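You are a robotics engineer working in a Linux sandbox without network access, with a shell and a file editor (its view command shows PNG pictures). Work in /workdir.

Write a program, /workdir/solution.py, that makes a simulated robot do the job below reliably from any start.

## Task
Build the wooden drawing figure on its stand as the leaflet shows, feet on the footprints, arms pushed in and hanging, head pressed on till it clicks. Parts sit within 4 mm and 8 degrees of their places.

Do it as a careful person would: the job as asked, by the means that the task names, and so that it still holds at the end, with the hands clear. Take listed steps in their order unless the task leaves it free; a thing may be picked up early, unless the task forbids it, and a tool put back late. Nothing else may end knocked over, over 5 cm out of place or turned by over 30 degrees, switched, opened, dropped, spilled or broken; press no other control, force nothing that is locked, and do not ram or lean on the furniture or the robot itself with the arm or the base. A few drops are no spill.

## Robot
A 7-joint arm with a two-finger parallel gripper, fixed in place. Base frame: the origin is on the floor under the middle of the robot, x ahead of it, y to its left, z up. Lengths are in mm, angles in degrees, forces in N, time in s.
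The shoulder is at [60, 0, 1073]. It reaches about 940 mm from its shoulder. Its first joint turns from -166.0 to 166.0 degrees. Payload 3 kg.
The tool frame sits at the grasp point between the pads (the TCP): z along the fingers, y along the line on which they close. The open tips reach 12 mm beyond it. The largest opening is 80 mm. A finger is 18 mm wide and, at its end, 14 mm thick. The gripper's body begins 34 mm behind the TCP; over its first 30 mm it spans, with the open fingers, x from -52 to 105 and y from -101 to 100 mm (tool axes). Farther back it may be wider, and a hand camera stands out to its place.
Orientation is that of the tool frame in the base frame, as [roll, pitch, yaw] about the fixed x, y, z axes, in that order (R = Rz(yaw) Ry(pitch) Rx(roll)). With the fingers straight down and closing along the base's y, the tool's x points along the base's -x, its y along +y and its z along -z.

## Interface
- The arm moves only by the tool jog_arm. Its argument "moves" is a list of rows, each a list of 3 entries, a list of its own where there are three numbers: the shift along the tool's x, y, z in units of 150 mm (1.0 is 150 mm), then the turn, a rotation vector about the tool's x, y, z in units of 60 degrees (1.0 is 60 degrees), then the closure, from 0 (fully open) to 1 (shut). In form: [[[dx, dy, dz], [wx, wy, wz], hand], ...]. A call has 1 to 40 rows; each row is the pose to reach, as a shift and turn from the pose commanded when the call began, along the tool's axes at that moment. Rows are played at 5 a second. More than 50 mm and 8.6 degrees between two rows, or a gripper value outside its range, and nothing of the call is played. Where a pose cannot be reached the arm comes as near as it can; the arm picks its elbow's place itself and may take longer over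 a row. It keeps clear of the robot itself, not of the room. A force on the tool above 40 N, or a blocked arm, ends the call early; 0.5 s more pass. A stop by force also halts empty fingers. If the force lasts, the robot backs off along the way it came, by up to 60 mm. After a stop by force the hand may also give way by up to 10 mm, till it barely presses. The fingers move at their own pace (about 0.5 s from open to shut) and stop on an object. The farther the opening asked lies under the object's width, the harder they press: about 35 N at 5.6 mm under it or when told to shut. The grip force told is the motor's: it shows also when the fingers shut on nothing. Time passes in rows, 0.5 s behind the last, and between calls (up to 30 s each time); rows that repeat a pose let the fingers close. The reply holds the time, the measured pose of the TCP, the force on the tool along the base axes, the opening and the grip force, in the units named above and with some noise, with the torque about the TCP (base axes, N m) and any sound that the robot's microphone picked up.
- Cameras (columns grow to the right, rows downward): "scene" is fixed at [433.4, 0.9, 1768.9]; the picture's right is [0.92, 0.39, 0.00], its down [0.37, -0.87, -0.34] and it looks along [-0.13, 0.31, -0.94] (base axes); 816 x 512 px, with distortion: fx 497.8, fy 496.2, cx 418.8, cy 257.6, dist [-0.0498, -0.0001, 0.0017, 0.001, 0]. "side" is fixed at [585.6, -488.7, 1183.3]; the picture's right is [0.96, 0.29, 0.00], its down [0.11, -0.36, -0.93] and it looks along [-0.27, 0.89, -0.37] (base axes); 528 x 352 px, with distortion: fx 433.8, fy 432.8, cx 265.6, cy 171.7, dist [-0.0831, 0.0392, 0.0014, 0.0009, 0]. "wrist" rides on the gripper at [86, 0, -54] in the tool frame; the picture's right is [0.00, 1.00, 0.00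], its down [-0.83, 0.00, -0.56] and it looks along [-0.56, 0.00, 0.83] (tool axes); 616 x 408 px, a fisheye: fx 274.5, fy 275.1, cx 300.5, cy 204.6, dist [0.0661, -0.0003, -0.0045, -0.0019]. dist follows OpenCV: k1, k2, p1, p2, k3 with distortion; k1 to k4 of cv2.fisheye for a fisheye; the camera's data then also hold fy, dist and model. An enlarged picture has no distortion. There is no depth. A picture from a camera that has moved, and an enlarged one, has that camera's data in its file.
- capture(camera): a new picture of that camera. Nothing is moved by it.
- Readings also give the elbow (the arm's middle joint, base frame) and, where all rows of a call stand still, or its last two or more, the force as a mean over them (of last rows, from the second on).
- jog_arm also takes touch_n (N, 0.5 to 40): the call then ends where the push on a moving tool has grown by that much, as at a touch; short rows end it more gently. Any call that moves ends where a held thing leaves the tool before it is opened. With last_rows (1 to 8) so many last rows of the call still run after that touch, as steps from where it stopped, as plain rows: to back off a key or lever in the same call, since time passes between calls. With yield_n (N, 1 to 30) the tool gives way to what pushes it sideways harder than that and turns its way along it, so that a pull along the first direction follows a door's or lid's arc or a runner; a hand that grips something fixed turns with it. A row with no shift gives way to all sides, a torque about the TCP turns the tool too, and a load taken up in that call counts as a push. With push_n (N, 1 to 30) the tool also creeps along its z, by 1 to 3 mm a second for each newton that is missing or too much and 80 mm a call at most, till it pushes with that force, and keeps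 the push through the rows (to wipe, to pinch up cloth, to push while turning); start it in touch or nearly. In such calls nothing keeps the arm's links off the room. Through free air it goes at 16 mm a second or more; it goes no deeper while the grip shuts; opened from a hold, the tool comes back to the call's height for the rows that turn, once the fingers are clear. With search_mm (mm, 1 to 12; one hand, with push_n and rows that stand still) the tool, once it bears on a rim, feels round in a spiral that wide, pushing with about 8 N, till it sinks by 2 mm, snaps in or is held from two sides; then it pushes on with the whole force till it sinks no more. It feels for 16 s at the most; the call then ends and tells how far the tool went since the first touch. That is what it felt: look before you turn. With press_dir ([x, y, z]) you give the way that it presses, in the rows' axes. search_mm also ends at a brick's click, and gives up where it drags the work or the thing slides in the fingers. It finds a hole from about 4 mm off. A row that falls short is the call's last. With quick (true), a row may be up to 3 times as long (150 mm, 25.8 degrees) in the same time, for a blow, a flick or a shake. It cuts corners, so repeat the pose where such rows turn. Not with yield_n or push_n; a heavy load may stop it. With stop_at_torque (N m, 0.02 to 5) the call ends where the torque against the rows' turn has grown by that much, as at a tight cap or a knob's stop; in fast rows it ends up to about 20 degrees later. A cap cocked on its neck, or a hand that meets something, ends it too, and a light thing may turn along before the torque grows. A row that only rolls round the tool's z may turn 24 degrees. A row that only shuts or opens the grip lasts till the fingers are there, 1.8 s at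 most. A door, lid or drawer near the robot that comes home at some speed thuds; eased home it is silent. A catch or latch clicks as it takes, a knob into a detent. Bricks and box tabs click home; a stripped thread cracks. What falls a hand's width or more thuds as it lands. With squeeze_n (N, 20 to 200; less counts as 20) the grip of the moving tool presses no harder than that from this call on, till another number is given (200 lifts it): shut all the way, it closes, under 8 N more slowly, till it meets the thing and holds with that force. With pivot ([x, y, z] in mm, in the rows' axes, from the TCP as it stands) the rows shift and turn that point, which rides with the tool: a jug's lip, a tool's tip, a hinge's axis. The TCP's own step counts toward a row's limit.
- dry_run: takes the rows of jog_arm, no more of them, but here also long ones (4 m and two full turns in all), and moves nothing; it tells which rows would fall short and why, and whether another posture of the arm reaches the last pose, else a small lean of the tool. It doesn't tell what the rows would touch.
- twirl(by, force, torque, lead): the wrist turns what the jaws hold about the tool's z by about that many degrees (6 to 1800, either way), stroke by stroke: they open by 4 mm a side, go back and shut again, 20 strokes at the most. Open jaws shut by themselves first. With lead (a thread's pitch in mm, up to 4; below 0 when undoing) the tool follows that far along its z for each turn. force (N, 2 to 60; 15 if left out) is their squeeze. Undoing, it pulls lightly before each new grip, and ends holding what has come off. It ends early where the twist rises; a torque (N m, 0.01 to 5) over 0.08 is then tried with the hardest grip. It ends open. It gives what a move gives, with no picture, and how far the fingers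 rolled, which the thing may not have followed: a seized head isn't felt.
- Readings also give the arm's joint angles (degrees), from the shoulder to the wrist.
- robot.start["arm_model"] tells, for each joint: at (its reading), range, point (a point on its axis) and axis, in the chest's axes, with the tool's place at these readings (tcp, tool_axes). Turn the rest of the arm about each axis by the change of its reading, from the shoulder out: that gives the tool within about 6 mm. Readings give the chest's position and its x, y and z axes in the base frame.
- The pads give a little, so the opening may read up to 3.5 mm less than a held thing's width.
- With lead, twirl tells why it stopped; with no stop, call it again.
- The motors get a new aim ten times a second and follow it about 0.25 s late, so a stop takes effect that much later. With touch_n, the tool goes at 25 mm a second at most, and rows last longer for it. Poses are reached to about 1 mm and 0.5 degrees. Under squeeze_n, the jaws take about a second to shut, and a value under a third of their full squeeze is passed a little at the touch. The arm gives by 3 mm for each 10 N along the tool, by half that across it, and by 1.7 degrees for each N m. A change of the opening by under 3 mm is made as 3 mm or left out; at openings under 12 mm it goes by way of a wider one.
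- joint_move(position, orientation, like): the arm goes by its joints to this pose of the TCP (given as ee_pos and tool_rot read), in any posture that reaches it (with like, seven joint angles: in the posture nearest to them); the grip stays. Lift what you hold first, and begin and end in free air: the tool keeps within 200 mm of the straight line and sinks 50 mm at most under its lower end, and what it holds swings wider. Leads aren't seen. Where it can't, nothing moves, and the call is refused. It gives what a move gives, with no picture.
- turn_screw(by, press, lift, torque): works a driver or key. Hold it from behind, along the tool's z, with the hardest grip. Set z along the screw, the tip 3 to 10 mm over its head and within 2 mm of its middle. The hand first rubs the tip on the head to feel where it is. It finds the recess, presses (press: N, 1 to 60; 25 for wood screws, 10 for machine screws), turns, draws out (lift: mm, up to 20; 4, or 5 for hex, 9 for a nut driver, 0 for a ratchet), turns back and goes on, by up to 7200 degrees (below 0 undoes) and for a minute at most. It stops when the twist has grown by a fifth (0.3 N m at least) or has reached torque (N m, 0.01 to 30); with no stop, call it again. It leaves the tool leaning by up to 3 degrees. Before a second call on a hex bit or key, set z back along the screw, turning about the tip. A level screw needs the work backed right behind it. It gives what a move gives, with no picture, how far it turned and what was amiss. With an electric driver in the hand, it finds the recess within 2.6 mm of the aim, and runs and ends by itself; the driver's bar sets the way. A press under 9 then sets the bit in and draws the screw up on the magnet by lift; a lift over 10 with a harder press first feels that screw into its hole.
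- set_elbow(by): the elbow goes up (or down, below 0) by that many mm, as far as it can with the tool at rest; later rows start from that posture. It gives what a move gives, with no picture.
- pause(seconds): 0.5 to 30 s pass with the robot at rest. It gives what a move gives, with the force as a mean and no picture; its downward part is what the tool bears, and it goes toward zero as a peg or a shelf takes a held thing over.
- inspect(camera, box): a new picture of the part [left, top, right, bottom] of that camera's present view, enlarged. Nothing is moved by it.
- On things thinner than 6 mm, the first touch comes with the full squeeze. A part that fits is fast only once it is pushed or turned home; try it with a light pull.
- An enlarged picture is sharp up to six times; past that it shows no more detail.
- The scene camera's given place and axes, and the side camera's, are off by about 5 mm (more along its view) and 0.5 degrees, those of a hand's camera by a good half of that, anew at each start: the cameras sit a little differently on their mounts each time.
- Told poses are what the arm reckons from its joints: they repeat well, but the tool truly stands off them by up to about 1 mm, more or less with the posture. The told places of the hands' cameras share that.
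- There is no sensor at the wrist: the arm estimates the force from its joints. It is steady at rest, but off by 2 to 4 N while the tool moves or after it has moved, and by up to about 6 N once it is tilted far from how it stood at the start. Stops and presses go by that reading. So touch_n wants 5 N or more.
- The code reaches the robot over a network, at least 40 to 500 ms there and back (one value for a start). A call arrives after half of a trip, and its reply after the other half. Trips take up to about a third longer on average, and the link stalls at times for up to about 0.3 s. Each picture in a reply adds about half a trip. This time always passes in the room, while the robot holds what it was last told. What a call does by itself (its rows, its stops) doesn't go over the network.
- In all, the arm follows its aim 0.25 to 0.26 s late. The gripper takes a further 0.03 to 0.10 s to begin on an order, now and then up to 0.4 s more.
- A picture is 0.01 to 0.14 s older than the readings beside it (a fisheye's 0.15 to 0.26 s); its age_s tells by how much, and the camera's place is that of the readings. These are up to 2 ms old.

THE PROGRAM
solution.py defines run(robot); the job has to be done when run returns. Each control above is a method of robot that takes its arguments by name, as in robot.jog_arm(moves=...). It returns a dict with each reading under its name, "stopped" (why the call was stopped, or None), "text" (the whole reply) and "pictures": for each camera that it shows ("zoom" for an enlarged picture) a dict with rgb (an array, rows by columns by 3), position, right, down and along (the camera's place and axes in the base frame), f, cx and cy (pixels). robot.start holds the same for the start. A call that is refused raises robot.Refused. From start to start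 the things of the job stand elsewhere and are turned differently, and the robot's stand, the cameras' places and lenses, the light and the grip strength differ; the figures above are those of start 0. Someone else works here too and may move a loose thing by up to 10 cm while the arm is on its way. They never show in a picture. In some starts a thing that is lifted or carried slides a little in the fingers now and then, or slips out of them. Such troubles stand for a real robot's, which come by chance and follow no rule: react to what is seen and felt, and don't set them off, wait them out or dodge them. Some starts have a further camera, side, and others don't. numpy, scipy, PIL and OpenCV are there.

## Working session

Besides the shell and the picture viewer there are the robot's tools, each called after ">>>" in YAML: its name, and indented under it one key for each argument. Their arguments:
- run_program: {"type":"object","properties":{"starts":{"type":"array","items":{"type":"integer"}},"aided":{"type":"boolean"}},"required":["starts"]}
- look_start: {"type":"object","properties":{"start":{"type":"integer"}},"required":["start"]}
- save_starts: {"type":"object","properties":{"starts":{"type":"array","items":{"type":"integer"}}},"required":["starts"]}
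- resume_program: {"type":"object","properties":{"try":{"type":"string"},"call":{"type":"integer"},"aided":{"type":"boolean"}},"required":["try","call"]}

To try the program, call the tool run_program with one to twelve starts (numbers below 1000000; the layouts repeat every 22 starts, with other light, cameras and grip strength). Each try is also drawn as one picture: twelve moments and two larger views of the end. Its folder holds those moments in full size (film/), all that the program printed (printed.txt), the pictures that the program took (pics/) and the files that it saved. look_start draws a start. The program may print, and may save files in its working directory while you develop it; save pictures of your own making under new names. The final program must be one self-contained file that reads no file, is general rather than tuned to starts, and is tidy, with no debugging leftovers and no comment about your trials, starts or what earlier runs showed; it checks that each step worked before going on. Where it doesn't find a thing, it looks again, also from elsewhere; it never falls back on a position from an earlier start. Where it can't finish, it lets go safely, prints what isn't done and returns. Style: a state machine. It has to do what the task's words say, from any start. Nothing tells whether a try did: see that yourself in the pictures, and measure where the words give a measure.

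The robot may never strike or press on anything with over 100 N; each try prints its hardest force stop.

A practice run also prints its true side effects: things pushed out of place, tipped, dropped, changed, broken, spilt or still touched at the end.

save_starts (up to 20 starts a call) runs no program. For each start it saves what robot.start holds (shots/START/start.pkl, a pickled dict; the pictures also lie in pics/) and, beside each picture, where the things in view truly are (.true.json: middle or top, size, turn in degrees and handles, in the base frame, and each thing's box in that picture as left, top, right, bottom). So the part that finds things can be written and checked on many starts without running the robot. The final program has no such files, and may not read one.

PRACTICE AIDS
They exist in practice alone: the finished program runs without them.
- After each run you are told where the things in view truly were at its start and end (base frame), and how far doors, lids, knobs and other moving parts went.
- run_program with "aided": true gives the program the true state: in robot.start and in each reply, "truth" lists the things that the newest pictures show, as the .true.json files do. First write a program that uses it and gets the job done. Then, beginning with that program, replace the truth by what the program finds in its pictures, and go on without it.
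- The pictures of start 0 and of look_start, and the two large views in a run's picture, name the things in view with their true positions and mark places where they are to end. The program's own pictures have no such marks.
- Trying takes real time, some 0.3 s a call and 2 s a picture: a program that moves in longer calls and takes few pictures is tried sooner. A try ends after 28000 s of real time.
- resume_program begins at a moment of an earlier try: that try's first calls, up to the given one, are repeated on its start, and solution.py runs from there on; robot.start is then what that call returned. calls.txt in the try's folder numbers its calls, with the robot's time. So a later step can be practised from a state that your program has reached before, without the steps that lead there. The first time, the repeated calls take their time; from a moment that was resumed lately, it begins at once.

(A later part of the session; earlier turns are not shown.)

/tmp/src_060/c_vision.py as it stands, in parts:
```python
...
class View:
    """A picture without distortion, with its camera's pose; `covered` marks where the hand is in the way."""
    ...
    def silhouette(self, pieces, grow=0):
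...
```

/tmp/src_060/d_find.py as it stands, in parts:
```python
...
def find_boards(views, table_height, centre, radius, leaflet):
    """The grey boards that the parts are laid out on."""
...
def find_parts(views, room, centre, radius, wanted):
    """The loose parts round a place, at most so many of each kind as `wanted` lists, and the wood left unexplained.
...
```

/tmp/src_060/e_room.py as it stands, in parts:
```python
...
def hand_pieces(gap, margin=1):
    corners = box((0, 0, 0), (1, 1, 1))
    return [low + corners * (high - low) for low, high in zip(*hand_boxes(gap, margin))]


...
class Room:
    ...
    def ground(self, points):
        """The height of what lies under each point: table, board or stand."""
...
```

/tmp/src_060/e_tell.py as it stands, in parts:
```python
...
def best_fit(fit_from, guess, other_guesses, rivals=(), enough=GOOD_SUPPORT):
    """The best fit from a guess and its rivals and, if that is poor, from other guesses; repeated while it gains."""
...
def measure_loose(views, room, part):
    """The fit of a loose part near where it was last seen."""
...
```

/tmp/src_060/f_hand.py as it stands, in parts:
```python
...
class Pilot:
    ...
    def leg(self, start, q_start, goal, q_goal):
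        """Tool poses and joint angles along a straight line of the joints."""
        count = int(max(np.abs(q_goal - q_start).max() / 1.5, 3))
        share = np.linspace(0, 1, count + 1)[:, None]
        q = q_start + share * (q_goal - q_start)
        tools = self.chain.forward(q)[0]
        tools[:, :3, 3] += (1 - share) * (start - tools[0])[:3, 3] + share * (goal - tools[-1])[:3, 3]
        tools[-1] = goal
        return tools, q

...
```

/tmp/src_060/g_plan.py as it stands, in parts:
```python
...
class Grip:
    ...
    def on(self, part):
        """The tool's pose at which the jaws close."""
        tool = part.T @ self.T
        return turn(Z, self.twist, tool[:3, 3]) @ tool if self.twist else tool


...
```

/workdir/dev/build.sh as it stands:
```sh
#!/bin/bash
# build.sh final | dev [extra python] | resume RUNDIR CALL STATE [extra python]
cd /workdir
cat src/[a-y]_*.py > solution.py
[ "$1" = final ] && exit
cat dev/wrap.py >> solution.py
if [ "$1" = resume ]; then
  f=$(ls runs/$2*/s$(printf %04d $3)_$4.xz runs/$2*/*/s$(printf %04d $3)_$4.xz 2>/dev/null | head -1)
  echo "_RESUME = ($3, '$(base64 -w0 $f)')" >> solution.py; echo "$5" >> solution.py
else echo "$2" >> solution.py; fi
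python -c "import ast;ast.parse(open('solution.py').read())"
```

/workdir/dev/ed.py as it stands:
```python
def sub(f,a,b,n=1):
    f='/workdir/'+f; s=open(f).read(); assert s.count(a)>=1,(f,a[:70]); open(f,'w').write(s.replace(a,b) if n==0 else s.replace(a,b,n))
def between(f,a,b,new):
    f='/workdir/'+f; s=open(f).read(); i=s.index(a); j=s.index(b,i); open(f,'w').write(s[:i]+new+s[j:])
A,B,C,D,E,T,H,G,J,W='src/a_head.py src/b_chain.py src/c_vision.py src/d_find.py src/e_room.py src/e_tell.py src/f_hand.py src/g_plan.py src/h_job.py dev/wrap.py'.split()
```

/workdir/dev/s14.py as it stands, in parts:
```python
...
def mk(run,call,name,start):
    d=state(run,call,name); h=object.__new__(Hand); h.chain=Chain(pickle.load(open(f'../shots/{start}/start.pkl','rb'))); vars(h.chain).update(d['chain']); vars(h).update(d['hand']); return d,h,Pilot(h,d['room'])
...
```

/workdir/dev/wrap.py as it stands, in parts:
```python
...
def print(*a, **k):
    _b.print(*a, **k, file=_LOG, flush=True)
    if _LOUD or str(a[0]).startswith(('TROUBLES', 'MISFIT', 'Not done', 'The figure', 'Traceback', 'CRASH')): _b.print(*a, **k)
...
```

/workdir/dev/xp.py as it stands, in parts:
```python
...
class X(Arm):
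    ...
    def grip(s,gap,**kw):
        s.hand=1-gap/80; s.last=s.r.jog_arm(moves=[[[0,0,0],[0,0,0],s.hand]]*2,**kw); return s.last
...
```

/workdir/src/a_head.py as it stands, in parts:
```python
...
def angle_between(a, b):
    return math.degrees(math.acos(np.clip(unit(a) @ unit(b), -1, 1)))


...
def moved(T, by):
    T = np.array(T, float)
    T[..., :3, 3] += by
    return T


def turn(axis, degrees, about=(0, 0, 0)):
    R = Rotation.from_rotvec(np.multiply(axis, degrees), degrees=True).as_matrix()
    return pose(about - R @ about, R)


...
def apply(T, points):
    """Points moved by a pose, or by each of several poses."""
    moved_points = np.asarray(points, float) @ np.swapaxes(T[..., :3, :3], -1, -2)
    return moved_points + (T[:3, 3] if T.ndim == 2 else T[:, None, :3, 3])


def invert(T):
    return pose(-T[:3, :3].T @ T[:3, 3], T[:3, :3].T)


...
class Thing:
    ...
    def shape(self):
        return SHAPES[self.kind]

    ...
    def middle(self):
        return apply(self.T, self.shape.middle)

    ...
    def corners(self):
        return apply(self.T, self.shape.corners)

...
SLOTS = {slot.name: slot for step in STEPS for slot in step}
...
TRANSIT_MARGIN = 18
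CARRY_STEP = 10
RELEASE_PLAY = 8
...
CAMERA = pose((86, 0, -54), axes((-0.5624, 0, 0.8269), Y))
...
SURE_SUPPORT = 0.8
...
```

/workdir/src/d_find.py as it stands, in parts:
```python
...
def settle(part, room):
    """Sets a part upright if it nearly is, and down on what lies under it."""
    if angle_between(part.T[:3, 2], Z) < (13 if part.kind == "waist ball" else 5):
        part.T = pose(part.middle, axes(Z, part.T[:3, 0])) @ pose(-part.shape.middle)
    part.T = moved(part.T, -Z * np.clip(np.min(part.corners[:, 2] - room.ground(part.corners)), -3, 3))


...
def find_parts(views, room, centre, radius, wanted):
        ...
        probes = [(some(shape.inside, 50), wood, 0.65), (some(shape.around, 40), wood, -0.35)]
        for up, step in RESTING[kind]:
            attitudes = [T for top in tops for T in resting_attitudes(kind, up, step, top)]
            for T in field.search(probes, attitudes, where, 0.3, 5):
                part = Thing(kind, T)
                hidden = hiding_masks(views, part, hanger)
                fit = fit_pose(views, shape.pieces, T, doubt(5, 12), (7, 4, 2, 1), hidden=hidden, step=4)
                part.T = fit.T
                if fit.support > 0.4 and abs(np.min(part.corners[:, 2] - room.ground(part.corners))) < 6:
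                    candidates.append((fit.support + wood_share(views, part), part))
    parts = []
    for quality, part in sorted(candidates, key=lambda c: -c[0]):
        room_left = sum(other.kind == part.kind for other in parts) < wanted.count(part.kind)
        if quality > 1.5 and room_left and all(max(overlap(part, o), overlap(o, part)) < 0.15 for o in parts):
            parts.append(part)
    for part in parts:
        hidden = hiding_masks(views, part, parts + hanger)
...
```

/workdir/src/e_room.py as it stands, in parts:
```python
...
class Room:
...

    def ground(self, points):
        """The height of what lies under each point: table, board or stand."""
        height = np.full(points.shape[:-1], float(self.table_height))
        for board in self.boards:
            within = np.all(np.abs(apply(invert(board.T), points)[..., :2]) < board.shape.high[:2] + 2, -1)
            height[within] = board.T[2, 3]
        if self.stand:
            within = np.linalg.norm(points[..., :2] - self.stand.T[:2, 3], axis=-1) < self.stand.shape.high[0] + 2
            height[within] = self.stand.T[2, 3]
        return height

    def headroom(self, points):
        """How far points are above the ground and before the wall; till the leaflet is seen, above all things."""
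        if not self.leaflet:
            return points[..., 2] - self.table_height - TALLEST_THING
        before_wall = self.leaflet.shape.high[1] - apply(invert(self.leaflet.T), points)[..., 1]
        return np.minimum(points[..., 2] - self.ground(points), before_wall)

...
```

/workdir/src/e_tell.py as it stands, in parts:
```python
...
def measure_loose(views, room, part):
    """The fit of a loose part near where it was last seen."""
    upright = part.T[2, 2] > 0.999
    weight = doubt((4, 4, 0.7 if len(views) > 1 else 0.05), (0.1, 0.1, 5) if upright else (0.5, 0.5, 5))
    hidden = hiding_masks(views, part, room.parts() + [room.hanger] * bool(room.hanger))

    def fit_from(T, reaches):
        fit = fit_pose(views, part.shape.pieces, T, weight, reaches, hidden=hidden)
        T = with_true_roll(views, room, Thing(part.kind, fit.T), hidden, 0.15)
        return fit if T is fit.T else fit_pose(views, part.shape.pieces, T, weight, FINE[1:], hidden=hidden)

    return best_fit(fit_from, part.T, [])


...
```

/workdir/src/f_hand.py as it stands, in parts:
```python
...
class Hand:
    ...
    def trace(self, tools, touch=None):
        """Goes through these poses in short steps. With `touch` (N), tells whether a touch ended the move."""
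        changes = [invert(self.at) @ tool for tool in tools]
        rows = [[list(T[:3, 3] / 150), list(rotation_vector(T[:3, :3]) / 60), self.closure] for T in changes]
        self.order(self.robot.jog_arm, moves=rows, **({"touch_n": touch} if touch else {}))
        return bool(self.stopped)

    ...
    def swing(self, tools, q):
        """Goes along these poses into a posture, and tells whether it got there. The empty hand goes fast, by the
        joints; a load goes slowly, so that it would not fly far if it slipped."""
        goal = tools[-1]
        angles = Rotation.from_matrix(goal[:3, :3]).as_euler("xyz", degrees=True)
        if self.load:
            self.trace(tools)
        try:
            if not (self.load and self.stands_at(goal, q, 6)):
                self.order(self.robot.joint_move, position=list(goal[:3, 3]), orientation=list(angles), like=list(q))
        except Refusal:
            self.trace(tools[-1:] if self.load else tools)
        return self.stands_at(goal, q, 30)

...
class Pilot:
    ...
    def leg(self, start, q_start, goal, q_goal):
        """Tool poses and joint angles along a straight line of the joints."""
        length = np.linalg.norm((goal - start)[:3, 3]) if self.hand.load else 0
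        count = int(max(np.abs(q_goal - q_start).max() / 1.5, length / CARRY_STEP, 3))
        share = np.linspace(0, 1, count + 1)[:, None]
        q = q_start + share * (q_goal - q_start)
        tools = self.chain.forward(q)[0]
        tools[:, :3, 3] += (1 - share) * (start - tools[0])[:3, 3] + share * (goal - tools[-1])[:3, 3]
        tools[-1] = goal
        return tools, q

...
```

```bash
cd /workdir; cat > /tmp/e3.py <<'E'
exec(open('/workdir/dev/ed.py').read())
sub(E,'''    def ground(self, points):
        """The height of what lies under each point: table, board or stand."""''','''    def ground(self, points, rim=2):
        """The height of what lies under each point: the table, or a board or the stand, grown by `rim`."""''')
sub(E,'board.shape.high[:2] + 2, -1)','board.shape.high[:2] + rim, -1)')
sub(E,'self.stand.shape.high[0] + 2','self.stand.shape.high[0] + rim')
sub(E,'''    def headroom(self, points):''','''    def hover(self, part):
        """How far a part is above what it would rest on. It may lie against an edge."""
        return np.min(part.corners[:, 2] - self.ground(part.corners, -3))

    def headroom(self, points):''')
sub(D,'np.clip(np.min(part.corners[:, 2] - room.ground(part.corners)), -3, 3)','np.clip(room.hover(part), -3, 3)')
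sub(D,'abs(np.min(part.corners[:, 2] - room.ground(part.corners))) < 6','abs(room.hover(part)) < 6')
sub(T,'''    return best_fit(fit_from, part.T, [])
''','''    end_for_end = part.T @ turn(X, 180, part.shape.inside.mean(0))
    return best_fit(fit_from, part.T, [end_for_end] * (part.kind == "thigh" and not upright), enough=SURE_SUPPORT)
''')
E
cp -r src /tmp/src_061; python /tmp/e3.py; cat > dev/s74.py <<'E'
from s14 import *
import glob,json,time
from PIL import Image
def load(run,h,lo,hi):
    d='../runs/'+run; calls=[int(l.split()[0]) for l in open(d+'/calls.txt') if 'inspect' in l or 'capture' in l]
    pics=[p for p in sorted(glob.glob(d+'/pics/*.json'),key=lambda p:int(p.split('/')[-1].split('_')[0]))][-len(calls):]
    out=[]; gains=h.gains
    for c,p in zip(calls,pics):
        if lo<c<=hi:
            j={k:(np.array(v) if isinstance(v,list) else v) for k,v in json.load(open(p)).items()}; j['rgb']=np.array(Image.open(p[:-4]+'png').convert('RGB'))
            v=View(j,gains); gains=v.gains; v.told=moved(v.told,-h.camera_offset); v.T=v.told@h.mount; at=v.told@invert(CAMERA)
            v.covered=v.silhouette([apply(at,q) for q in hand_pieces(h.gap,0.5)[:7]],2); out.append(v)
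    return out
def show(ps): return [(p.kind,p.middle.round().astype(int).tolist(),round(angle_between(p.T[:3,2],Z))) for p in ps]
if __name__=='__main__':
    run='061_start42'
    L=[l for l in open('../runs/'+run+'/log.txt') if l.startswith('[')]
    for a,b in zip(L,L[1:]):
        c0,c1=int(a[1:].split('|')[0]),int(b[1:].split('|')[0])
        if c0>700: break
        if a.endswith('survey\n'):
            d,h,P=mk(run,c0,'survey',20); room=d['room']; V=load(run,h,c0,c1); centre=d['zones'][0]
            for board in find_boards(V, room.table_height, centre, 200, room.leaflet): room.boards=[board]+[b for b in room.boards if np.linalg.norm(b.middle-board.middle)>200]
            print(c0,centre.round(),len(V),show(find_parts(V,room,centre,290,[s.kind for s in SLOTS.values() if s.name not in room.built])[0]))
        if a.endswith('approach\n') and c0>370:
            d,h,P=mk(run,c0,'approach',20); room=d['room']; part=d['plan'].part; h.gap=d['plan'].grip.opening; V=load(run,h,c0,c1)
            for n in range(1,len(V)+1):
                f=measure_loose(V[:n],room,part); part.T=f.T; print('   loose',c0,n,round(f.support,2),show([part]))
E
dev/build.sh dev; cd dev; python s74.py
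```

```text
42 [641. 288. 748.] 5 [('hip block', [600, 323, 783], 0), ('chest block', [696, 165, 785], 0), ('arm', [627, 252, 757], 87), ('arm', [723, 245, 756], 88)]
66 [210. 714. 748.] 5 [('thigh', [311, 760, 791], 0), ('lower leg', [218, 674, 798], 0), ('lower leg', [70, 761, 798], 0), ('waist ball', [135, 832, 754], 18), ('thigh', [260, 517, 752], 87)]
154 [ 70. 761. 749.] 4 [('thigh', [311, 760, 791], 0), ('lower leg', [69, 761, 798], 0), ('waist ball', [135, 832, 755], 19)]
272 [408. 662. 749.] 5 [('thigh', [260, 517, 752], 86), ('thigh', [442, 637, 753], 85)]
   loose 373 1 0.73 [('thigh', [258, 518, 757], 85)]
   loose 373 2 0.96 [('thigh', [260, 517, 752], 85)]
384 [248. 529. 749.] 5 [('thigh', [260, 517, 753], 84)]
407 [460. 446. 749.] 5 [('hip block', [600, 323, 783], 0), ('thigh', [260, 517, 753], 84), ('arm', [627, 252, 757], 87)]
   loose 433 1 0.66 [('thigh', [259, 518, 757], 84)]
443 [250. 528. 749.] 5 [('thigh', [260, 518, 753], 84)]
505 [460. 446. 749.] 5 [('hip block', [600, 323, 783], 0), ('thigh', [260, 517, 753], 85), ('arm', [627, 252, 758], 87)]
   loose 526 1 0.67 [('thigh', [260, 517, 757], 85)]
530 [250. 528. 749.] 5 [('thigh', [260, 517, 753], 85)]
554 [210. 713. 748.] 5 [('thigh', [260, 517, 752], 88), ('waist ball', [135, 832, 754], 18)]
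   loose 580 1 0.65 [('thigh', [259, 517, 755], 90)]
   loose 580 2 0.99 [('thigh', [260, 517, 751], 87)]
589 [250. 528. 749.] 5 [('thigh', [260, 517, 753], 84)]
613 [609. 316. 748.] 5 [('hip block', [600, 323, 783], 0), ('chest block', [696, 165, 785], 0), ('head', [770, 285, 762], 80), ('arm', [627, 252, 756], 87), ('arm', [724, 245, 755], 88)]
640 [352. 665. 749.] 5 [('waist ball', [135, 833, 754], 18), ('thigh', [260, 517, 752], 87)]
   loose 666 1 0.72 [('thigh', [258, 518, 756], 87)]
   loose 666 2 0.99 [('thigh', [261, 517, 752], 87)]
```

```bash
cd /workdir; cat > /tmp/e4.py <<'E'
exec(open('/workdir/dev/ed.py').read())
sub(H,'''        length = np.linalg.norm((goal - start)[:3, 3]) if self.hand.load else 0
        count = int(max(np.abs(q_goal - q_start).max() / 1.5, length / CARRY_STEP, 3))
''','''        count = int(max(np.abs(q_goal - q_start).max() / 1.5, 3))
''')
sub(H,'''        if self.load:
            self.trace(tools)
        try:''','''        if self.load:
            rows = [self.at]
            for tool, following in zip(tools, tools[1:]):
                if np.linalg.norm((following - rows[-1]) * [160, 160, 160, 1]) > CARRY_STEP:
                    rows.append(tool)
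            self.trace(rows[1:] + [goal])
        try:''')
sub(H,'''joints; a load goes slowly, so that it would not fly far if it slipped."""''','''joints; a load goes gently, so that it would not fly far if it slipped."""''')
sub(H,'self.trace(tools[-1:] if self.load else tools)','self.trace([goal] if self.load else tools)')
sub(A,'CARRY_STEP = 10','CARRY_STEP = 25')
E
python /tmp/e4.py; dev/build.sh dev; sed -n 64,86p src/f_hand.py; grep -n "take$" -A3 runs/061_start72/log.txt | grep -c TROUBLE; python - <<'E'
import re
for s in (72,81):
    L=[l.split() for l in open('/workdir/runs/060_start%d/calls.txt'%s)]
    print(s,[l for l in L if len(l)>4][:5])
E
```

```text
    def stands_at(self, tool, q, play):
        return np.abs(self.at - tool)[:3].max(0) @ [30, 30, 30, 1] < 6 and np.abs(self.q - q).max() < play

    def swing(self, tools, q):
        """Goes along these poses into a posture, and tells whether it got there. The empty hand goes fast, by the
        joints; a load goes gently, so that it would not fly far if it slipped."""
        goal = tools[-1]
        angles = Rotation.from_matrix(goal[:3, :3]).as_euler("xyz", degrees=True)
        if self.load:
            rows = [self.at]
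            for tool, following in zip(tools, tools[1:]):
                if np.linalg.norm((following - rows[-1]) * [160, 160, 160, 1]) > CARRY_STEP:
                    rows.append(tool)
            self.trace(rows[1:] + [goal])
        try:
            if not (self.load and self.stands_at(goal, q, 6)):
                self.order(self.robot.joint_move, position=list(goal[:3, 3]), orientation=list(angles), like=list(q))
        except Refusal:
            self.trace([goal] if self.load else tools)
        return self.stands_at(goal, q, 30)

    def set_gap(self, gap):
        self.load, self.closure = None, float(np.clip(1 - gap / 80, 0, 1))
0
72 []
81 []
```

```bash
cd /workdir; cat > dev/s75.py <<'E'
import sys,json,glob,numpy as np
d='runs/'+sys.argv[1]; calls=[l.split() for l in open(d+'/calls.txt') if l[0].isdigit()]
ins=[int(l[0]) for l in calls if l[3] in('inspect','capture')]
pics=sorted(glob.glob(d+'/pics/*.json'),key=lambda p:int(p.split('/')[-1].split('_')[0]))[-len(ins):]
for c,p in zip(ins,pics):
    j=json.load(open(p)); nxt=[l[3][:3] for l in calls[c:c+9]]
    if nxt[:4]==['jog']*4 and j['position'][2]<960: print(c,p.split('/')[-1],np.round(j['position']).tolist(),''.join(n[2] for n in nxt),[round(float(b[1])-float(a[1]),1) for a,b in zip(calls[c-1:c+7],calls[c:c+8])])
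E
python dev/s75.py 060_start72; python dev/s75.py 060_start81
```

```text
99 121_zoom.json [173.0, 664.0, 922.0] gggggiiii [1.0, 2.4, 1.5, 1.3, 1.5, 1.2, 1.8, 1.8]
129 155_zoom.json [455.0, 393.0, 923.0] ggggggugi [1.4, 0.9, 1.2, 1.1, 3.4, 1.1, 1.7, 1.7]
189 222_zoom.json [100.0, 580.0, 923.0] gggggiiiu [1.0, 2.4, 1.5, 1.3, 1.5, 1.1, 1.5, 1.6]
214 249_zoom.json [440.0, 321.0, 923.0] ggggggugi [1.1, 0.9, 1.1, 1.1, 3.7, 1.1, 1.7, 1.7]
245 283_zoom.json [257.0, 662.0, 906.0] gggggiiii [1.1, 2.3, 1.5, 1.4, 1.5, 1.3, 1.7, 1.6]
307 349_zoom.json [121.0, 686.0, 907.0] gggggiiiu [1.1, 2.1, 1.5, 1.3, 1.5, 1.6, 2.1, 1.1]
396 443_zoom.json [467.0, 78.0, 902.0] gggggiiiu [1.1, 2.1, 1.7, 1.3, 1.5, 1.7, 2.2, 1.1]
452 501_zoom.json [49.0, 687.0, 864.0] gggggiiiu [1.1, 2.3, 1.5, 2.6, 1.5, 1.5, 1.8, 1.7]
536 589_zoom.json [818.0, 167.0, 897.0] gggggiiiu [1.0, 2.2, 1.7, 1.3, 1.7, 1.7, 2.4, 1.5]
594 648_zoom.json [593.0, 78.0, 889.0] gggggiiii [1.0, 2.2, 1.7, 1.3, 1.9, 2.1, 1.8, 1.8]
682 739_zoom.json [781.0, 331.0, 830.0] ggggggggi [1.1, 2.4, 1.7, 1.0, 1.4, 1.4, 2.2, 1.2]
749 808_zoom.json [646.0, 42.0, 856.0] gggggiiii [1.2, 2.2, 1.7, 1.3, 1.5, 3.7, 1.7, 1.8]
854 916_zoom.json [780.0, 333.0, 832.0] gggggggii [1.3, 2.1, 1.7, 1.3, 1.2, 1.3, 1.1, 3.8]
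103 124_zoom.json [90.0, 498.0, 923.0] gggggiiiu [0.9, 2.0, 1.5, 1.2, 1.4, 0.9, 1.8, 1.6]
128 151_zoom.json [318.0, 385.0, 922.0] ggggggugi [1.1, 1.0, 1.0, 1.0, 3.7, 1.3, 1.6, 1.6]
156 183_zoom.json [100.0, 698.0, 923.0] gggggiiii [1.0, 2.0, 1.6, 1.3, 1.4, 1.3, 1.9, 1.9]
182 212_zoom.json [455.0, 402.0, 922.0] ggggggugi [1.4, 0.8, 1.3, 1.0, 3.5, 1.3, 1.6, 1.6]
210 243_zoom.json [14.0, 636.0, 905.0] gggggiiii [1.0, 2.0, 1.6, 1.2, 1.5, 1.4, 1.6, 1.7]
266 304_zoom.json [42.0, 742.0, 864.0] gggggiiii [1.0, 2.4, 1.4, 1.3, 1.7, 1.9, 1.9, 1.6]
278 316_zoom.json [407.0, 394.0, 923.0] ggggusggu [1.0, 0.9, 1.5, 1.0, 1.1, 0.1, 1.1, 1.1]
289 328_zoom.json [372.0, 365.0, 835.0] ggggggugi [1.1, 0.9, 1.1, 1.0, 3.4, 1.2, 1.6, 1.9]
323 364_zoom.json [542.0, 170.0, 883.0] gggggiius [1.0, 2.2, 1.5, 1.2, 1.8, 2.6, 1.6, 1.2]
376 420_zoom.json [-18.0, 503.0, 841.0] gggggiiii [0.9, 2.1, 1.6, 1.3, 1.6, 1.7, 1.9, 1.8]
433 479_zoom.json [638.0, 218.0, 897.0] gggggiiiu [1.0, 2.0, 1.7, 1.2, 2.0, 1.5, 1.7, 1.7]
492 540_zoom.json [552.0, 161.0, 896.0] gggggiiii [0.9, 2.2, 1.4, 1.8, 2.0, 1.9, 1.7, 1.8]
581 633_zoom.json [562.0, 344.0, 878.0] gggggiigg [1.0, 2.3, 1.4, 1.2, 2.5, 2.6, 2.2, 6.5]
738 797_zoom.json [706.0, 64.0, 850.0] ggggggggi [1.1, 2.3, 1.4, 0.9, 1.0, 1.2, 2.0, 1.1]
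815 876_zoom.json [710.0, 53.0, 819.0] ggggggiii [1.3, 2.1, 1.9, 1.2, 2.1, 1.0, 1.8, 1.7]
854 916_zoom.json [681.0, 95.0, 868.0] gggggiiii [1.0, 2.2, 1.6, 1.3, 1.4, 3.2, 1.7, 1.7]
```

```bash
cd /workdir; python -c "
import cv2,numpy as np
fs=['060_start72/pics/739_zoom.png','060_start72/pics/916_zoom.png','060_start81/pics/797_zoom.png','060_start81/pics/876_zoom.png']
cv2.imwrite('/tmp/v.png',np.hstack([cv2.resize(cv2.imread('runs/'+f),(420,420),interpolation=cv2.INTER_AREA) for f in fs]))"
```

```text
(no output)
```

View /tmp/v.png

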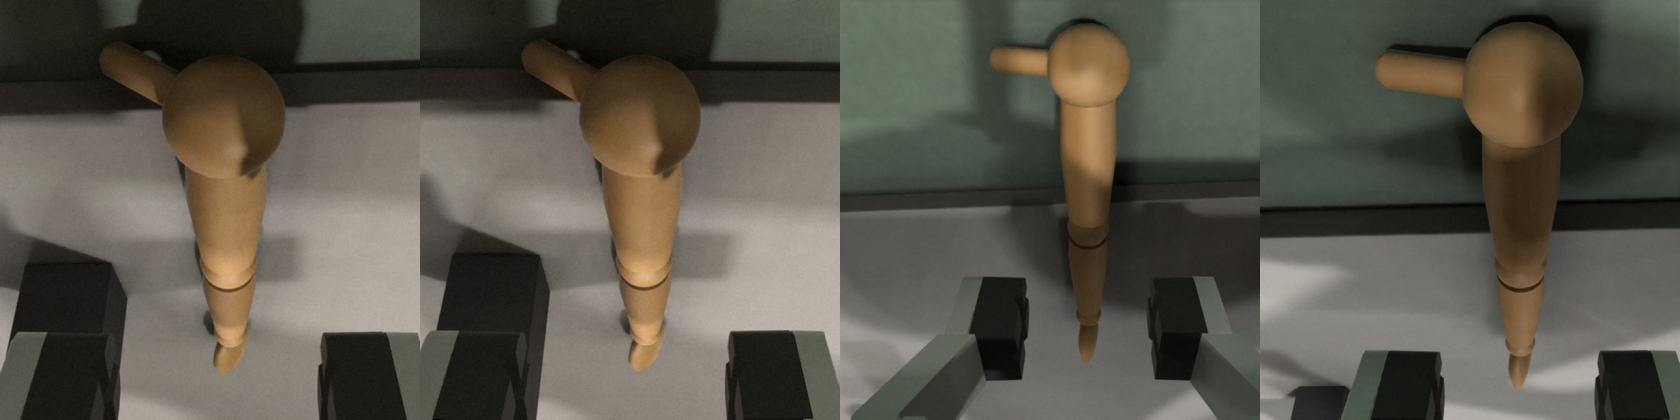

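>>> run_program:
  starts: [60,61,62,63,64,65,88,89,90,91]

```text
start 60: the program ran to its end; ended at 2070 s after 1504 calls; force stops 0; side effects: none; picture: runs/062_start60/film.png
truly, at the start (base frame, mm): figure stand middle [501.0, 420.0, 761.0], turned -39.0 degrees; wooden lower leg middle [213.0, 610.0, 799.0], turned 170.0 degrees; wooden thigh middle [283.0, 745.0, 791.0], turned -118.0 degrees; wooden arm middle [755.0, 143.0, 755.0], turned -78.0 degrees; wooden lower leg middle [182.0, 661.0, 799.0], turned 129.0 degrees; wooden thigh middle [163.0, 720.0, 791.0], turned -15.0 degrees; wooden arm middle [776.0, 315.0, 755.0], turned 127.0 degrees; wooden hip block middle [733.0, 235.0, 784.0], turned 178.0 degrees; wooden waist ball middle [245.0, 495.0, 758.0], turned 60.0 degrees; wooden chest block middle [616.0, 219.0, 786.0], turned 162.0 degrees; wooden head middle [829.0, 243.0, 762.0], turned -159.0 degrees; body parts board middle [677.0, 245.0, 820.0], turned -54.0 degrees
truly, at the end (base frame, mm): figure stand middle [501.0, 420.0, 761.0], turned -39.0 degrees; wooden lower leg middle [507.0, 400.0, 812.0], turned -39.0 degrees; wooden thigh middle [515.0, 409.0, 888.0], turned 88.0 degrees; wooden arm middle [525.0, 401.0, 954.0], turned 141.0 degrees; wooden lower leg middle [481.0, 421.0, 812.0], turned -39.0 degrees; wooden thigh middle [488.0, 431.0, 888.0], turned -73.0 degrees; wooden arm middle [476.0, 441.0, 954.0], turned -39.0 degrees; wooden hip block middle [501.0, 420.0, 952.0], turned 142.0 degrees; wooden waist ball middle [501.0, 420.0, 960.0], turned 131.0 degrees; wooden chest block middle [501.0, 420.0, 1006.0], turned -39.0 degrees; wooden head middle [501.0, 420.0, 1057.0], turned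 -60.0 degrees; body parts board middle [669.0, 248.0, 820.0], turned -55.0 degrees
TROUBLES ['281 carry: the part slipped out of the fingers', '842 choose: the arm cannot be gripped where it is']
MISFIT {'right lower leg': [-0.3, 0.9], 'left lower leg': [-0.3, -0.3], 'right thigh': [0.6, 0.0], 'left thigh': [0.9, 0.0], 'hip block': [0.1, -2.1], 'waist ball': [-0.9, 0.0], 'chest block': [-0.4, 0.5], 'head': [-0.4, 0.0], 'left arm': [-1.5, -0.1], 'right arm': [0.8, -0.6]}
The figure is built.

start 61: the program ran to its end; ended at 1380 s after 1038 calls; force stops 0; side effects: none; picture: runs/062_start61/film.png
truly, at the start (base frame, mm): figure stand middle [532.0, 134.0, 761.0], turned -98.0 degrees; wooden lower leg middle [439.0, 585.0, 799.0], turned 155.0 degrees; wooden thigh middle [488.0, 542.0, 791.0], turned -37.0 degrees; wooden arm middle [552.0, -187.0, 756.0], turned -25.0 degrees; wooden lower leg middle [598.0, 599.0, 799.0], turned 82.0 degrees; wooden thigh middle [589.0, 536.0, 791.0], turned -150.0 degrees; wooden arm middle [673.0, -233.0, 755.0], turned -46.0 degrees; wooden hip block middle [683.0, -86.0, 784.0], turned 158.0 degrees; wooden waist ball middle [644.0, 462.0, 758.0], turned 133.0 degrees; wooden chest block middle [434.0, -201.0, 786.0], turned 137.0 degrees; wooden head middle [680.0, -145.0, 762.0], turned 61.0 degrees; body parts board middle [546.0, -133.0, 820.0], turned -89.0 degrees
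truly, at the end (base frame, mm): figure stand middle [532.0, 134.0, 761.0], turned -98.0 degrees; wooden lower leg middle [522.0, 152.0, 812.0], turned -97.0 degrees; wooden thigh middle [530.0, 116.0, 888.0], turned -162.0 degrees; wooden arm middle [552.0, -187.0, 756.0], turned -25.0 degrees; wooden lower leg middle [518.0, 118.0, 812.0], turned -97.0 degrees; wooden thigh middle [534.0, 150.0, 888.0], turned 77.0 degrees; wooden arm middle [675.0, -235.0, 751.0], turned -46.0 degrees; wooden hip block middle [532.0, 133.0, 952.0], turned 83.0 degrees; wooden waist ball middle [532.0, 133.0, 960.0], turned 26.0 degrees; wooden chest block middle [533.0, 133.0, 1006.0], turned 83.0 degrees; wooden head middle [596.0, 72.0, 753.0], turned -62.0 degrees; body parts board middle [546.0, -133.0, 820.0], turned -89.0 degrees
TROUBLES ['572 carry: the part slipped out of the fingers', '622 choose: the head cannot be gripped where it is', '649 choose: the head cannot be gripped where it is', '676 choose: the head cannot be gripped where it is', '703 choose: the head cannot be gripped where it is', '730 choose: the head cannot be gripped where it is', '757 choose: the head cannot be gripped where it is', '784 choose: the head cannot be gripped where it is', '811 choose: the head cannot be gripped where it is', '838 choose: the head cannot be gripped where it is', '865 choose: the head cannot be gripped where it is', '892 choose: the head cannot be gripped where it is', '919 choose: the head cannot be gripped where it is', '946 choose: the head cannot be gripped where it is', '973 choose: the head cannot be gripped where it is', '1000 choose: the head cannot be gripped where it is', '1027 choose: the head cannot be gripped where it is']
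MISFIT {'left lower leg': [0.3, -0.4], 'right lower leg': [0.3, 0.4], 'right thigh': [0.1, 0.0], 'left thigh': [0.1, 0.0], 'hip block': [-0.5, 0.6], 'waist ball': [0.3, 0.0], 'chest block': [0.6, 0.4]}
Not done: the head is not on the figure; the right arm is not on the figure; the left arm is not on the figure.

start 62: the program ran to its end; ended at 1419 s after 1029 calls; force stops 0; side effects: none; picture: runs/062_start62/film.png
truly, at the start (base frame, mm): figure stand middle [477.0, 54.0, 761.0], turned -79.0 degrees; wooden lower leg middle [478.0, 482.0, 799.0], turned -106.0 degrees; wooden thigh middle [371.0, 509.0, 791.0], turned 96.0 degrees; wooden arm middle [430.0, -265.0, 756.0], turned 126.0 degrees; wooden lower leg middle [550.0, 400.0, 799.0], turned -171.0 degrees; wooden thigh middle [403.0, 451.0, 791.0], turned 94.0 degrees; wooden arm middle [582.0, -251.0, 756.0], turned -30.0 degrees; wooden hip block middle [633.0, -176.0, 784.0], turned 61.0 degrees; wooden waist ball middle [605.0, 410.0, 758.0], turned -38.0 degrees; wooden chest block middle [510.0, -225.0, 786.0], turned -44.0 degrees; wooden head middle [410.0, -136.0, 762.0], turned 43.0 degrees; leg parts board middle [503.0, 405.0, 749.0], turned -90.0 degrees
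truly, at the end (base frame, mm): figure stand middle [477.0, 54.0, 761.0], turned -79.0 degrees; wooden lower leg middle [462.0, 69.0, 812.0], turned -78.0 degrees; wooden thigh middle [481.0, 37.0, 888.0], turned -12.0 degrees; wooden arm middle [471.0, 85.0, 954.0], turned -79.0 degrees; wooden lower leg middle [469.0, 35.0, 812.0], turned -79.0 degrees; wooden thigh middle [474.0, 71.0, 888.0], turned 145.0 degrees; wooden arm middle [483.0, 24.0, 954.0], turned 102.0 degrees; wooden hip block middle [477.0, 54.0, 952.0], turned 103.0 degrees; wooden waist ball middle [477.0, 55.0, 960.0], turned -119.0 degrees; wooden chest block middle [477.0, 55.0, 1006.0], turned 102.0 degrees; wooden head middle [477.0, 55.0, 1057.0], turned -24.0 degrees; drawing figure leaflet middle [783.0, 95.0, 873.0], turned -90.0 degrees; leg parts board middle [503.0, 405.0, 749.0], turned -90.0 degrees
TROUBLES ['852 check_hold: the arm sits otherwise in the jaws than planned']
MISFIT {'right lower leg': [-0.4, 0.6], 'left lower leg': [-0.3, -0.4], 'right thigh': [0.3, 0.0], 'left thigh': [1.1, 0.0], 'hip block': [-0.8, 0.7], 'waist ball': [0.0, 0.0], 'chest block': [0.4, 0.2], 'head': [-0.4, 0.0], 'right arm': [-1.1, 0.0], 'left arm': [-1.2, -0.2]}
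The figure is built.

start 63: the program ran to its end; ended at 1423 s after 1019 calls; force stops 0; side effects: none; picture: runs/062_start63/film.png
truly, at the start (base frame, mm): figure stand middle [542.0, 62.0, 761.0], turned -87.0 degrees; wooden lower leg middle [526.0, 228.0, 750.0], turned -35.0 degrees; wooden thigh middle [509.0, 580.0, 752.0], turned 1.0 degrees; wooden arm middle [681.0, -287.0, 756.0], turned -167.0 degrees; wooden lower leg middle [523.0, 364.0, 799.0], turned 154.0 degrees; wooden thigh middle [481.0, 454.0, 791.0], turned -29.0 degrees; wooden arm middle [664.0, -180.0, 759.0], turned 82.0 degrees; wooden hip block middle [458.0, -161.0, 784.0], turned -72.0 degrees; wooden waist ball middle [573.0, 454.0, 758.0], turned 59.0 degrees; wooden chest block middle [496.0, -324.0, 786.0], turned 50.0 degrees; wooden head middle [555.0, -280.0, 762.0], turned 140.0 degrees; body parts board middle [551.0, -226.0, 820.0], turned -87.0 degrees
truly, at the end (base frame, mm): figure stand middle [542.0, 62.0, 761.0], turned -87.0 degrees; wooden lower leg middle [528.0, 79.0, 812.0], turned -90.0 degrees; wooden thigh middle [543.0, 45.0, 888.0], turned 63.0 degrees; wooden arm middle [540.0, 92.0, 954.0], turned -87.0 degrees; wooden lower leg middle [531.0, 44.0, 812.0], turned -88.0 degrees; wooden thigh middle [541.0, 79.0, 888.0], turned -132.0 degrees; wooden arm middle [543.0, 31.0, 954.0], turned 93.0 degrees; wooden hip block middle [542.0, 62.0, 952.0], turned -87.0 degrees; wooden waist ball middle [542.0, 62.0, 960.0], turned 60.0 degrees; wooden chest block middle [542.0, 62.0, 1006.0], turned 93.0 degrees; wooden head middle [542.0, 62.0, 1057.0], turned -70.0 degrees; drawing figure leaflet middle [834.0, 95.0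, 873.0], turned -90.0 degrees
TROUBLES ['2 find_stand: the stand is not in sight']
MISFIT {'left lower leg': [0.2, -0.2], 'right lower leg': [-0.0, -2.0], 'left thigh': [-0.3, 0.0], 'right thigh': [0.5, 0.0], 'hip block': [-0.7, -1.1], 'waist ball': [0.1, 0.0], 'chest block': [0.4, 0.3], 'head': [-0.3, 0.0], 'right arm': [-1.4, 0.1], 'left arm': [-1.3, -0.0]}
The figure is built.

start 64: the program ran to its end; ended at 1453 s after 1057 calls; force stops 0; side effects: none; picture: runs/062_start64/film.png
truly, at the start (base frame, mm): figure stand middle [460.0, 446.0, 761.0], turned -41.0 degrees; wooden lower leg middle [70.0, 761.0, 799.0], turned -74.0 degrees; wooden thigh middle [312.0, 760.0, 791.0], turned 83.0 degrees; wooden arm middle [723.0, 244.0, 754.0], turned -141.0 degrees; wooden lower leg middle [218.0, 674.0, 799.0], turned 72.0 degrees; wooden thigh middle [260.0, 517.0, 752.0], turned 44.0 degrees; wooden arm middle [627.0, 251.0, 756.0], turned -27.0 degrees; wooden hip block middle [600.0, 323.0, 784.0], turned -48.0 degrees; wooden waist ball middle [135.0, 833.0, 755.0], turned 149.0 degrees; wooden chest block middle [696.0, 164.0, 786.0], turned 159.0 degrees; wooden head middle [771.0, 284.0, 762.0], turned 156.0 degrees; leg parts board middle [211.0, 713.0, 749.0], turned -45.0 degrees
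truly, at the end (base frame, mm): figure stand middle [460.0, 446.0, 761.0], turned -41.0 degrees; wooden lower leg middle [439.0, 448.0, 812.0], turned -41.0 degrees; wooden thigh middle [447.0, 457.0, 889.0], turned -179.0 degrees; wooden arm middle [723.0, 244.0, 755.0], turned -141.0 degrees; wooden lower leg middle [465.0, 425.0, 812.0], turned -40.0 degrees; wooden thigh middle [472.0, 435.0, 889.0], turned -99.0 degrees; wooden arm middle [627.0, 251.0, 756.0], turned -27.0 degrees; wooden hip block middle [460.0, 446.0, 952.0], turned 139.0 degrees; wooden waist ball middle [457.0, 448.0, 991.0], turned 152.0 degrees; wooden chest block middle [696.0, 164.0, 786.0], turned 159.0 degrees; wooden head middle [769.0, 286.0, 762.0], turned 148.0 degrees
TROUBLES ['528 check: the waist ball is not to be seen in its place', '612 check: the waist ball is not to be seen in its place']
MISFIT {'left lower leg': [0.7, 0.6], 'right lower leg': [0.6, 0.2], 'left thigh': [0.5, 0.0], 'right thigh': [0.6, 0.0], 'hip block': [-0.5, 0.0]}
Not done: the waist ball is not on the figure; the chest block is not on the figure; the head is not on the figure; the right arm is not on the figure; the left arm is not on the figure.

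start 65: the program ran to its end; ended at 2276 s after 1670 calls; force stops 0; side effects: none; picture: runs/062_start65/film.png
truly, at the start (base frame, mm): figure stand middle [363.0, 394.0, 761.0], turned -30.0 degrees; wooden lower leg middle [127.0, 754.0, 799.0], turned -81.0 degrees; wooden thigh middle [241.0, 695.0, 791.0], turned 169.0 degrees; wooden arm middle [646.0, 235.0, 756.0], turned 165.0 degrees; wooden lower leg middle [91.0, 524.0, 799.0], turned 141.0 degrees; wooden thigh middle [60.0, 695.0, 791.0], turned 75.0 degrees; wooden arm middle [571.0, 181.0, 756.0], turned 163.0 degrees; wooden hip block middle [489.0, 238.0, 784.0], turned -87.0 degrees; wooden waist ball middle [17.0, 567.0, 758.0], turned 162.0 degrees; wooden chest block middle [705.0, 198.0, 786.0], turned -111.0 degrees; wooden head middle [661.0, 143.0, 762.0], turned 120.0 degrees; leg parts board middle [140.0, 642.0, 749.0], turned -45.0 degrees; body parts board middle [566.0, 196.0, 820.0], turned -39.0 degrees; drawing figure leaflet middle [570.0, 615.0, 873.0], turned -46.0 degrees
truly, at the end (base frame, mm): figure stand middle [363.0, 394.0, 761.0], turned -30.0 degrees; wooden lower leg middle [342.0, 393.0, 812.0], turned -30.0 degrees; wooden thigh middle [348.0, 403.0, 888.0], turned -101.0 degrees; wooden arm middle [336.0, 411.0, 954.0], turned -31.0 degrees; wooden lower leg middle [372.0, 375.0, 812.0], turned -30.0 degrees; wooden thigh middle [378.0, 386.0, 888.0], turned 163.0 degrees; wooden arm middle [390.0, 379.0, 954.0], turned 149.0 degrees; wooden hip block middle [363.0, 395.0, 952.0], turned -30.0 degrees; wooden waist ball middle [364.0, 395.0, 960.0], turned -111.0 degrees; wooden chest block middle [363.0, 395.0, 1006.0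], turned -31.0 degrees; wooden head middle [363.0, 395.0, 1057.0], turned 6.0 degrees; drawing figure leaflet middle [570.0, 615.0, 873.0], turned -46.0 degrees; leg parts board middle [140.0, 642.0, 749.0], turned -45.0 degrees
TROUBLES ['2 find_stand: the stand is not in sight', '111 carry: the part slipped out of the fingers', '221 choose: the lower leg cannot be gripped where it is', '389 take: the part slipped out of the fingers', '790 carry: the part slipped out of the fingers', '949 carry: the part slipped out of the fingers', '1001 choose: the chest block cannot be gripped where it is', '1356 check_hold: the arm sits otherwise in the jaws than planned', '1372 check_hold: the arm sits otherwise in the jaws than planned', '1545 check_hold: the arm sits otherwise in the jaws than planned']
MISFIT {'left lower leg': [0.1, 0.0], 'right lower leg': [0.2, -0.4], 'right thigh': [0.5, 0.0], 'left thigh': [1.2, 0.0], 'hip block': [-1.0, 0.6], 'waist ball': [-0.6, 0.0], 'chest block': [0.3, -1.3], 'head': [-0.3, 0.0], 'right arm': [0.0, -0.2], 'left arm': [-1.3, -0.1]}
The figure is built.

start 88: the program ran to its end; ended at 1497 s after 937 calls; force stops 0; side effects: none; picture: runs/062_start88/film.png
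truly, at the start (base frame, mm): figure stand middle [384.0, 360.0, 761.0], turned -32.0 degrees; wooden lower leg middle [187.0, 592.0, 799.0], turned 89.0 degrees; wooden thigh middle [117.0, 540.0, 791.0], turned -82.0 degrees; wooden arm middle [524.0, 243.0, 756.0], turned -102.0 degrees; wooden lower leg middle [174.0, 711.0, 799.0], turned -113.0 degrees; wooden thigh middle [86.0, 738.0, 791.0], turned 71.0 degrees; wooden arm middle [494.0, 141.0, 756.0], turned 138.0 degrees; wooden hip block middle [636.0, 153.0, 784.0], turned -63.0 degrees; wooden waist ball middle [133.0, 461.0, 758.0], turned -126.0 degrees; wooden chest block middle [593.0, 50.0, 786.0], turned -36.0 degrees; wooden head middle [529.0, 103.0, 762.0], turned 14.0 degrees; leg parts board middle [140.0, 642.0, 749.0], turned -45.0 degrees; drawing figure leaflet middle [580.0, 609.0, 873.0], turned -47.0 degrees
truly, at the end (base frame, mm): figure stand middle [384.0, 360.0, 761.0], turned -32.0 degrees; wooden lower leg middle [363.0, 359.0, 812.0], turned -32.0 degrees; wooden thigh middle [370.0, 370.0, 888.0], turned -112.0 degrees; wooden arm middle [411.0, 345.0, 954.0], turned 149.0 degrees; wooden lower leg middle [392.0, 341.0, 812.0], turned -32.0 degrees; wooden thigh middle [399.0, 351.0, 888.0], turned -110.0 degrees; wooden arm middle [357.0, 378.0, 954.0], turned -31.0 degrees; wooden hip block middle [384.0, 361.0, 952.0], turned -32.0 degrees; wooden waist ball middle [384.0, 361.0, 960.0], turned 164.0 degrees; wooden chest block middle [384.0, 361.0, 1006.0], turned -31.0 degrees; wooden head middle [384.0, 361.0, 1057.0], turned 7.0 degrees; drawing figure leaflet middle [580.0, 609.0, 873.0], turned -47.0 degrees
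TROUBLES []
MISFIT {'right lower leg': [-0.4, 0.0], 'left lower leg': [-0.5, 0.2], 'left thigh': [1.6, 0.0], 'right thigh': [0.5, 0.0], 'hip block': [-1.1, 0.1], 'waist ball': [-0.2, 0.0], 'chest block': [0.4, 0.7], 'head': [-0.3, 0.0], 'left arm': [-0.8, -0.1], 'right arm': [-0.0, 0.1]}
The figure is built.

start 89: the program ran to its end; ended at 1285 s after 907 calls; force stops 0; side effects: none; picture: runs/062_start89/film.png
truly, at the start (base frame, mm): figure stand middle [395.0, 489.0, 761.0], turned -28.0 degrees; wooden lower leg middle [163.0, 815.0, 799.0], turned 68.0 degrees; wooden thigh middle [127.0, 629.0, 791.0], turned 129.0 degrees; wooden arm middle [711.0, 408.0, 756.0], turned 33.0 degrees; wooden lower leg middle [275.0, 776.0, 799.0], turned 6.0 degrees; wooden thigh middle [148.0, 740.0, 791.0], turned -123.0 degrees; wooden arm middle [687.0, 290.0, 756.0], turned -77.0 degrees; wooden hip block middle [547.0, 320.0, 784.0], turned 23.0 degrees; wooden waist ball middle [35.0, 779.0, 758.0], turned 157.0 degrees; wooden chest block middle [626.0, 138.0, 786.0], turned -71.0 degrees; wooden head middle [784.0, 294.0, 762.0], turned -95.0 degrees
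truly, at the end (base frame, mm): figure stand middle [395.0, 489.0, 761.0], turned -28.0 degrees; wooden lower leg middle [374.0, 486.0, 812.0], turned -27.0 degrees; wooden thigh middle [410.0, 481.0, 888.0], turned 99.0 degrees; wooden arm middle [422.0, 474.0, 954.0], turned 152.0 degrees; wooden lower leg middle [404.0, 470.0, 812.0], turned -28.0 degrees; wooden thigh middle [380.0, 497.0, 888.0], turned 88.0 degrees; wooden arm middle [366.0, 504.0, 954.0], turned -29.0 degrees; wooden hip block middle [395.0, 489.0, 952.0], turned 153.0 degrees; wooden waist ball middle [395.0, 489.0, 960.0], turned -105.0 degrees; wooden chest block middle [395.0, 489.0, 1006.0], turned -28.0 degrees; wooden head middle [395.0, 489.0, 1057.0], turned -53.0 degrees
TROUBLES ['2 find_stand: the stand is not in sight']
MISFIT {'left lower leg': [-0.2, 0.1], 'right lower leg': [-0.1, 0.6], 'right thigh': [0.3, 0.0], 'left thigh': [0.6, 0.0], 'hip block': [-0.8, 0.6], 'waist ball': [-0.1, 0.0], 'chest block': [0.6, -0.9], 'head': [-0.4, 0.0], 'right arm': [0.3, 0.0], 'left arm': [-1.3, -0.3]}
The figure is built.

start 90: the program ran to its end; ended at 1450 s after 1101 calls; force stops 0; side effects: none; picture: runs/062_start90/film.png
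truly, at the start (base frame, mm): figure stand middle [481.0, 146.0, 761.0], turned -112.0 degrees; wooden lower leg middle [367.0, 520.0, 799.0], turned -42.0 degrees; wooden thigh middle [445.0, 507.0, 791.0], turned 59.0 degrees; wooden arm middle [453.0, -234.0, 752.0], turned -37.0 degrees; wooden lower leg middle [581.0, 575.0, 799.0], turned -80.0 degrees; wooden thigh middle [539.0, 513.0, 791.0], turned 126.0 degrees; wooden arm middle [539.0, -120.0, 756.0], turned 31.0 degrees; wooden hip block middle [516.0, -200.0, 784.0], turned 97.0 degrees; wooden waist ball middle [599.0, 481.0, 758.0], turned 80.0 degrees; wooden chest block middle [389.0, -134.0, 786.0], turned 34.0 degrees; wooden head middle [595.0, -219.0, 762.0], turned -178.0 degrees; leg parts board middle [503.0, 505.0, 749.0], turned -90.0 degrees
truly, at the end (base frame, mm): figure stand middle [481.0, 146.0, 761.0], turned -112.0 degrees; wooden lower leg middle [464.0, 135.0, 812.0], turned -113.0 degrees; wooden thigh middle [487.0, 162.0, 888.0], turned -125.0 degrees; wooden arm middle [493.0, 175.0, 954.0], turned -113.0 degrees; wooden lower leg middle [476.0, 166.0, 812.0], turned -111.0 degrees; wooden thigh middle [475.0, 130.0, 888.0], turned -53.0 degrees; wooden arm middle [469.0, 115.0, 954.0], turned 68.0 degrees; wooden hip block middle [481.0, 146.0, 952.0], turned -112.0 degrees; wooden waist ball middle [481.0, 146.0, 960.0], turned 174.0 degrees; wooden chest block middle [481.0, 146.0, 1006.0], turned 67.0 degrees; wooden head middle [481.0, 146.0, 1057.0], turned -25.0 degrees; body parts board middle [495.0, -121.0, 820.0], turned -86.0 degrees
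TROUBLES ['2 find_stand: the stand is not in sight', '316 carry: the part slipped out of the fingers']
MISFIT {'left lower leg': [0.4, -0.7], 'right lower leg': [0.5, 0.9], 'left thigh': [0.1, 0.0], 'right thigh': [0.1, 0.0], 'hip block': [-0.7, 0.8], 'waist ball': [1.1, 0.0], 'chest block': [0.8, 0.9], 'head': [-0.4, 0.0], 'right arm': [-0.4, -0.3], 'left arm': [0.8, 0.8]}
The figure is built.

start 91: the program ran to its end; ended at 1426 s after 1051 calls; force stops 0; side effects: none; picture: runs/062_start91/film.png
truly, at the start (base frame, mm): figure stand middle [643.0, 126.0, 761.0], turned -94.0 degrees; wooden lower leg middle [698.0, 464.0, 799.0], turned -160.0 degrees; wooden thigh middle [521.0, 590.0, 791.0], turned -96.0 degrees; wooden arm middle [501.0, -211.0, 755.0], turned -160.0 degrees; wooden lower leg middle [654.0, 534.0, 799.0], turned -142.0 degrees; wooden thigh middle [582.0, 469.0, 791.0], turned 123.0 degrees; wooden arm middle [643.0, -164.0, 756.0], turned 147.0 degrees; wooden hip block middle [582.0, -178.0, 784.0], turned -99.0 degrees; wooden waist ball middle [523.0, 414.0, 758.0], turned 44.0 degrees; wooden chest block middle [669.0, -229.0, 786.0], turned -70.0 degrees; wooden head middle [735.0, -115.0, 762.0], turned 54.0 degrees
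truly, at the end (base frame, mm): figure stand middle [643.0, 126.0, 761.0], turned -94.0 degrees; wooden lower leg middle [629.0, 110.0, 812.0], turned -94.0 degrees; wooden thigh middle [641.0, 109.0, 888.0], turned -19.0 degrees; wooden arm middle [644.0, 158.0, 954.0], turned -93.0 degrees; wooden lower leg middle [632.0, 144.0, 812.0], turned -93.0 degrees; wooden thigh middle [644.0, 144.0, 888.0], turned 120.0 degrees; wooden arm middle [642.0, 95.0, 954.0], turned 87.0 degrees; wooden hip block middle [643.0, 126.0, 952.0], turned 87.0 degrees; wooden waist ball middle [643.0, 126.0, 960.0], turned 38.0 degrees; wooden chest block middle [643.0, 126.0, 1006.0], turned -93.0 degrees; wooden head middle [643.0, 126.0, 1057.0], turned -91.0 degrees; drawing figure leaflet middle [891.0, 221.0, 873.0], turned -89.0 degrees; body parts board middle [599.0, -107.0, 820.0], turned -90.0 degrees
TROUBLES ['628 check_hold: the head sits otherwise in the jaws than planned']
MISFIT {'left lower leg': [-1.0, 0.4], 'right lower leg': [-0.9, 0.3], 'left thigh': [0.7, 0.0], 'right thigh': [0.9, 0.0], 'hip block': [-0.9, 0.7], 'waist ball': [0.1, 0.0], 'chest block': [0.3, 1.8], 'head': [-0.3, 0.0], 'right arm': [-1.0, 0.0], 'left arm': [-0.4, 0.4]}
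The figure is built.
```

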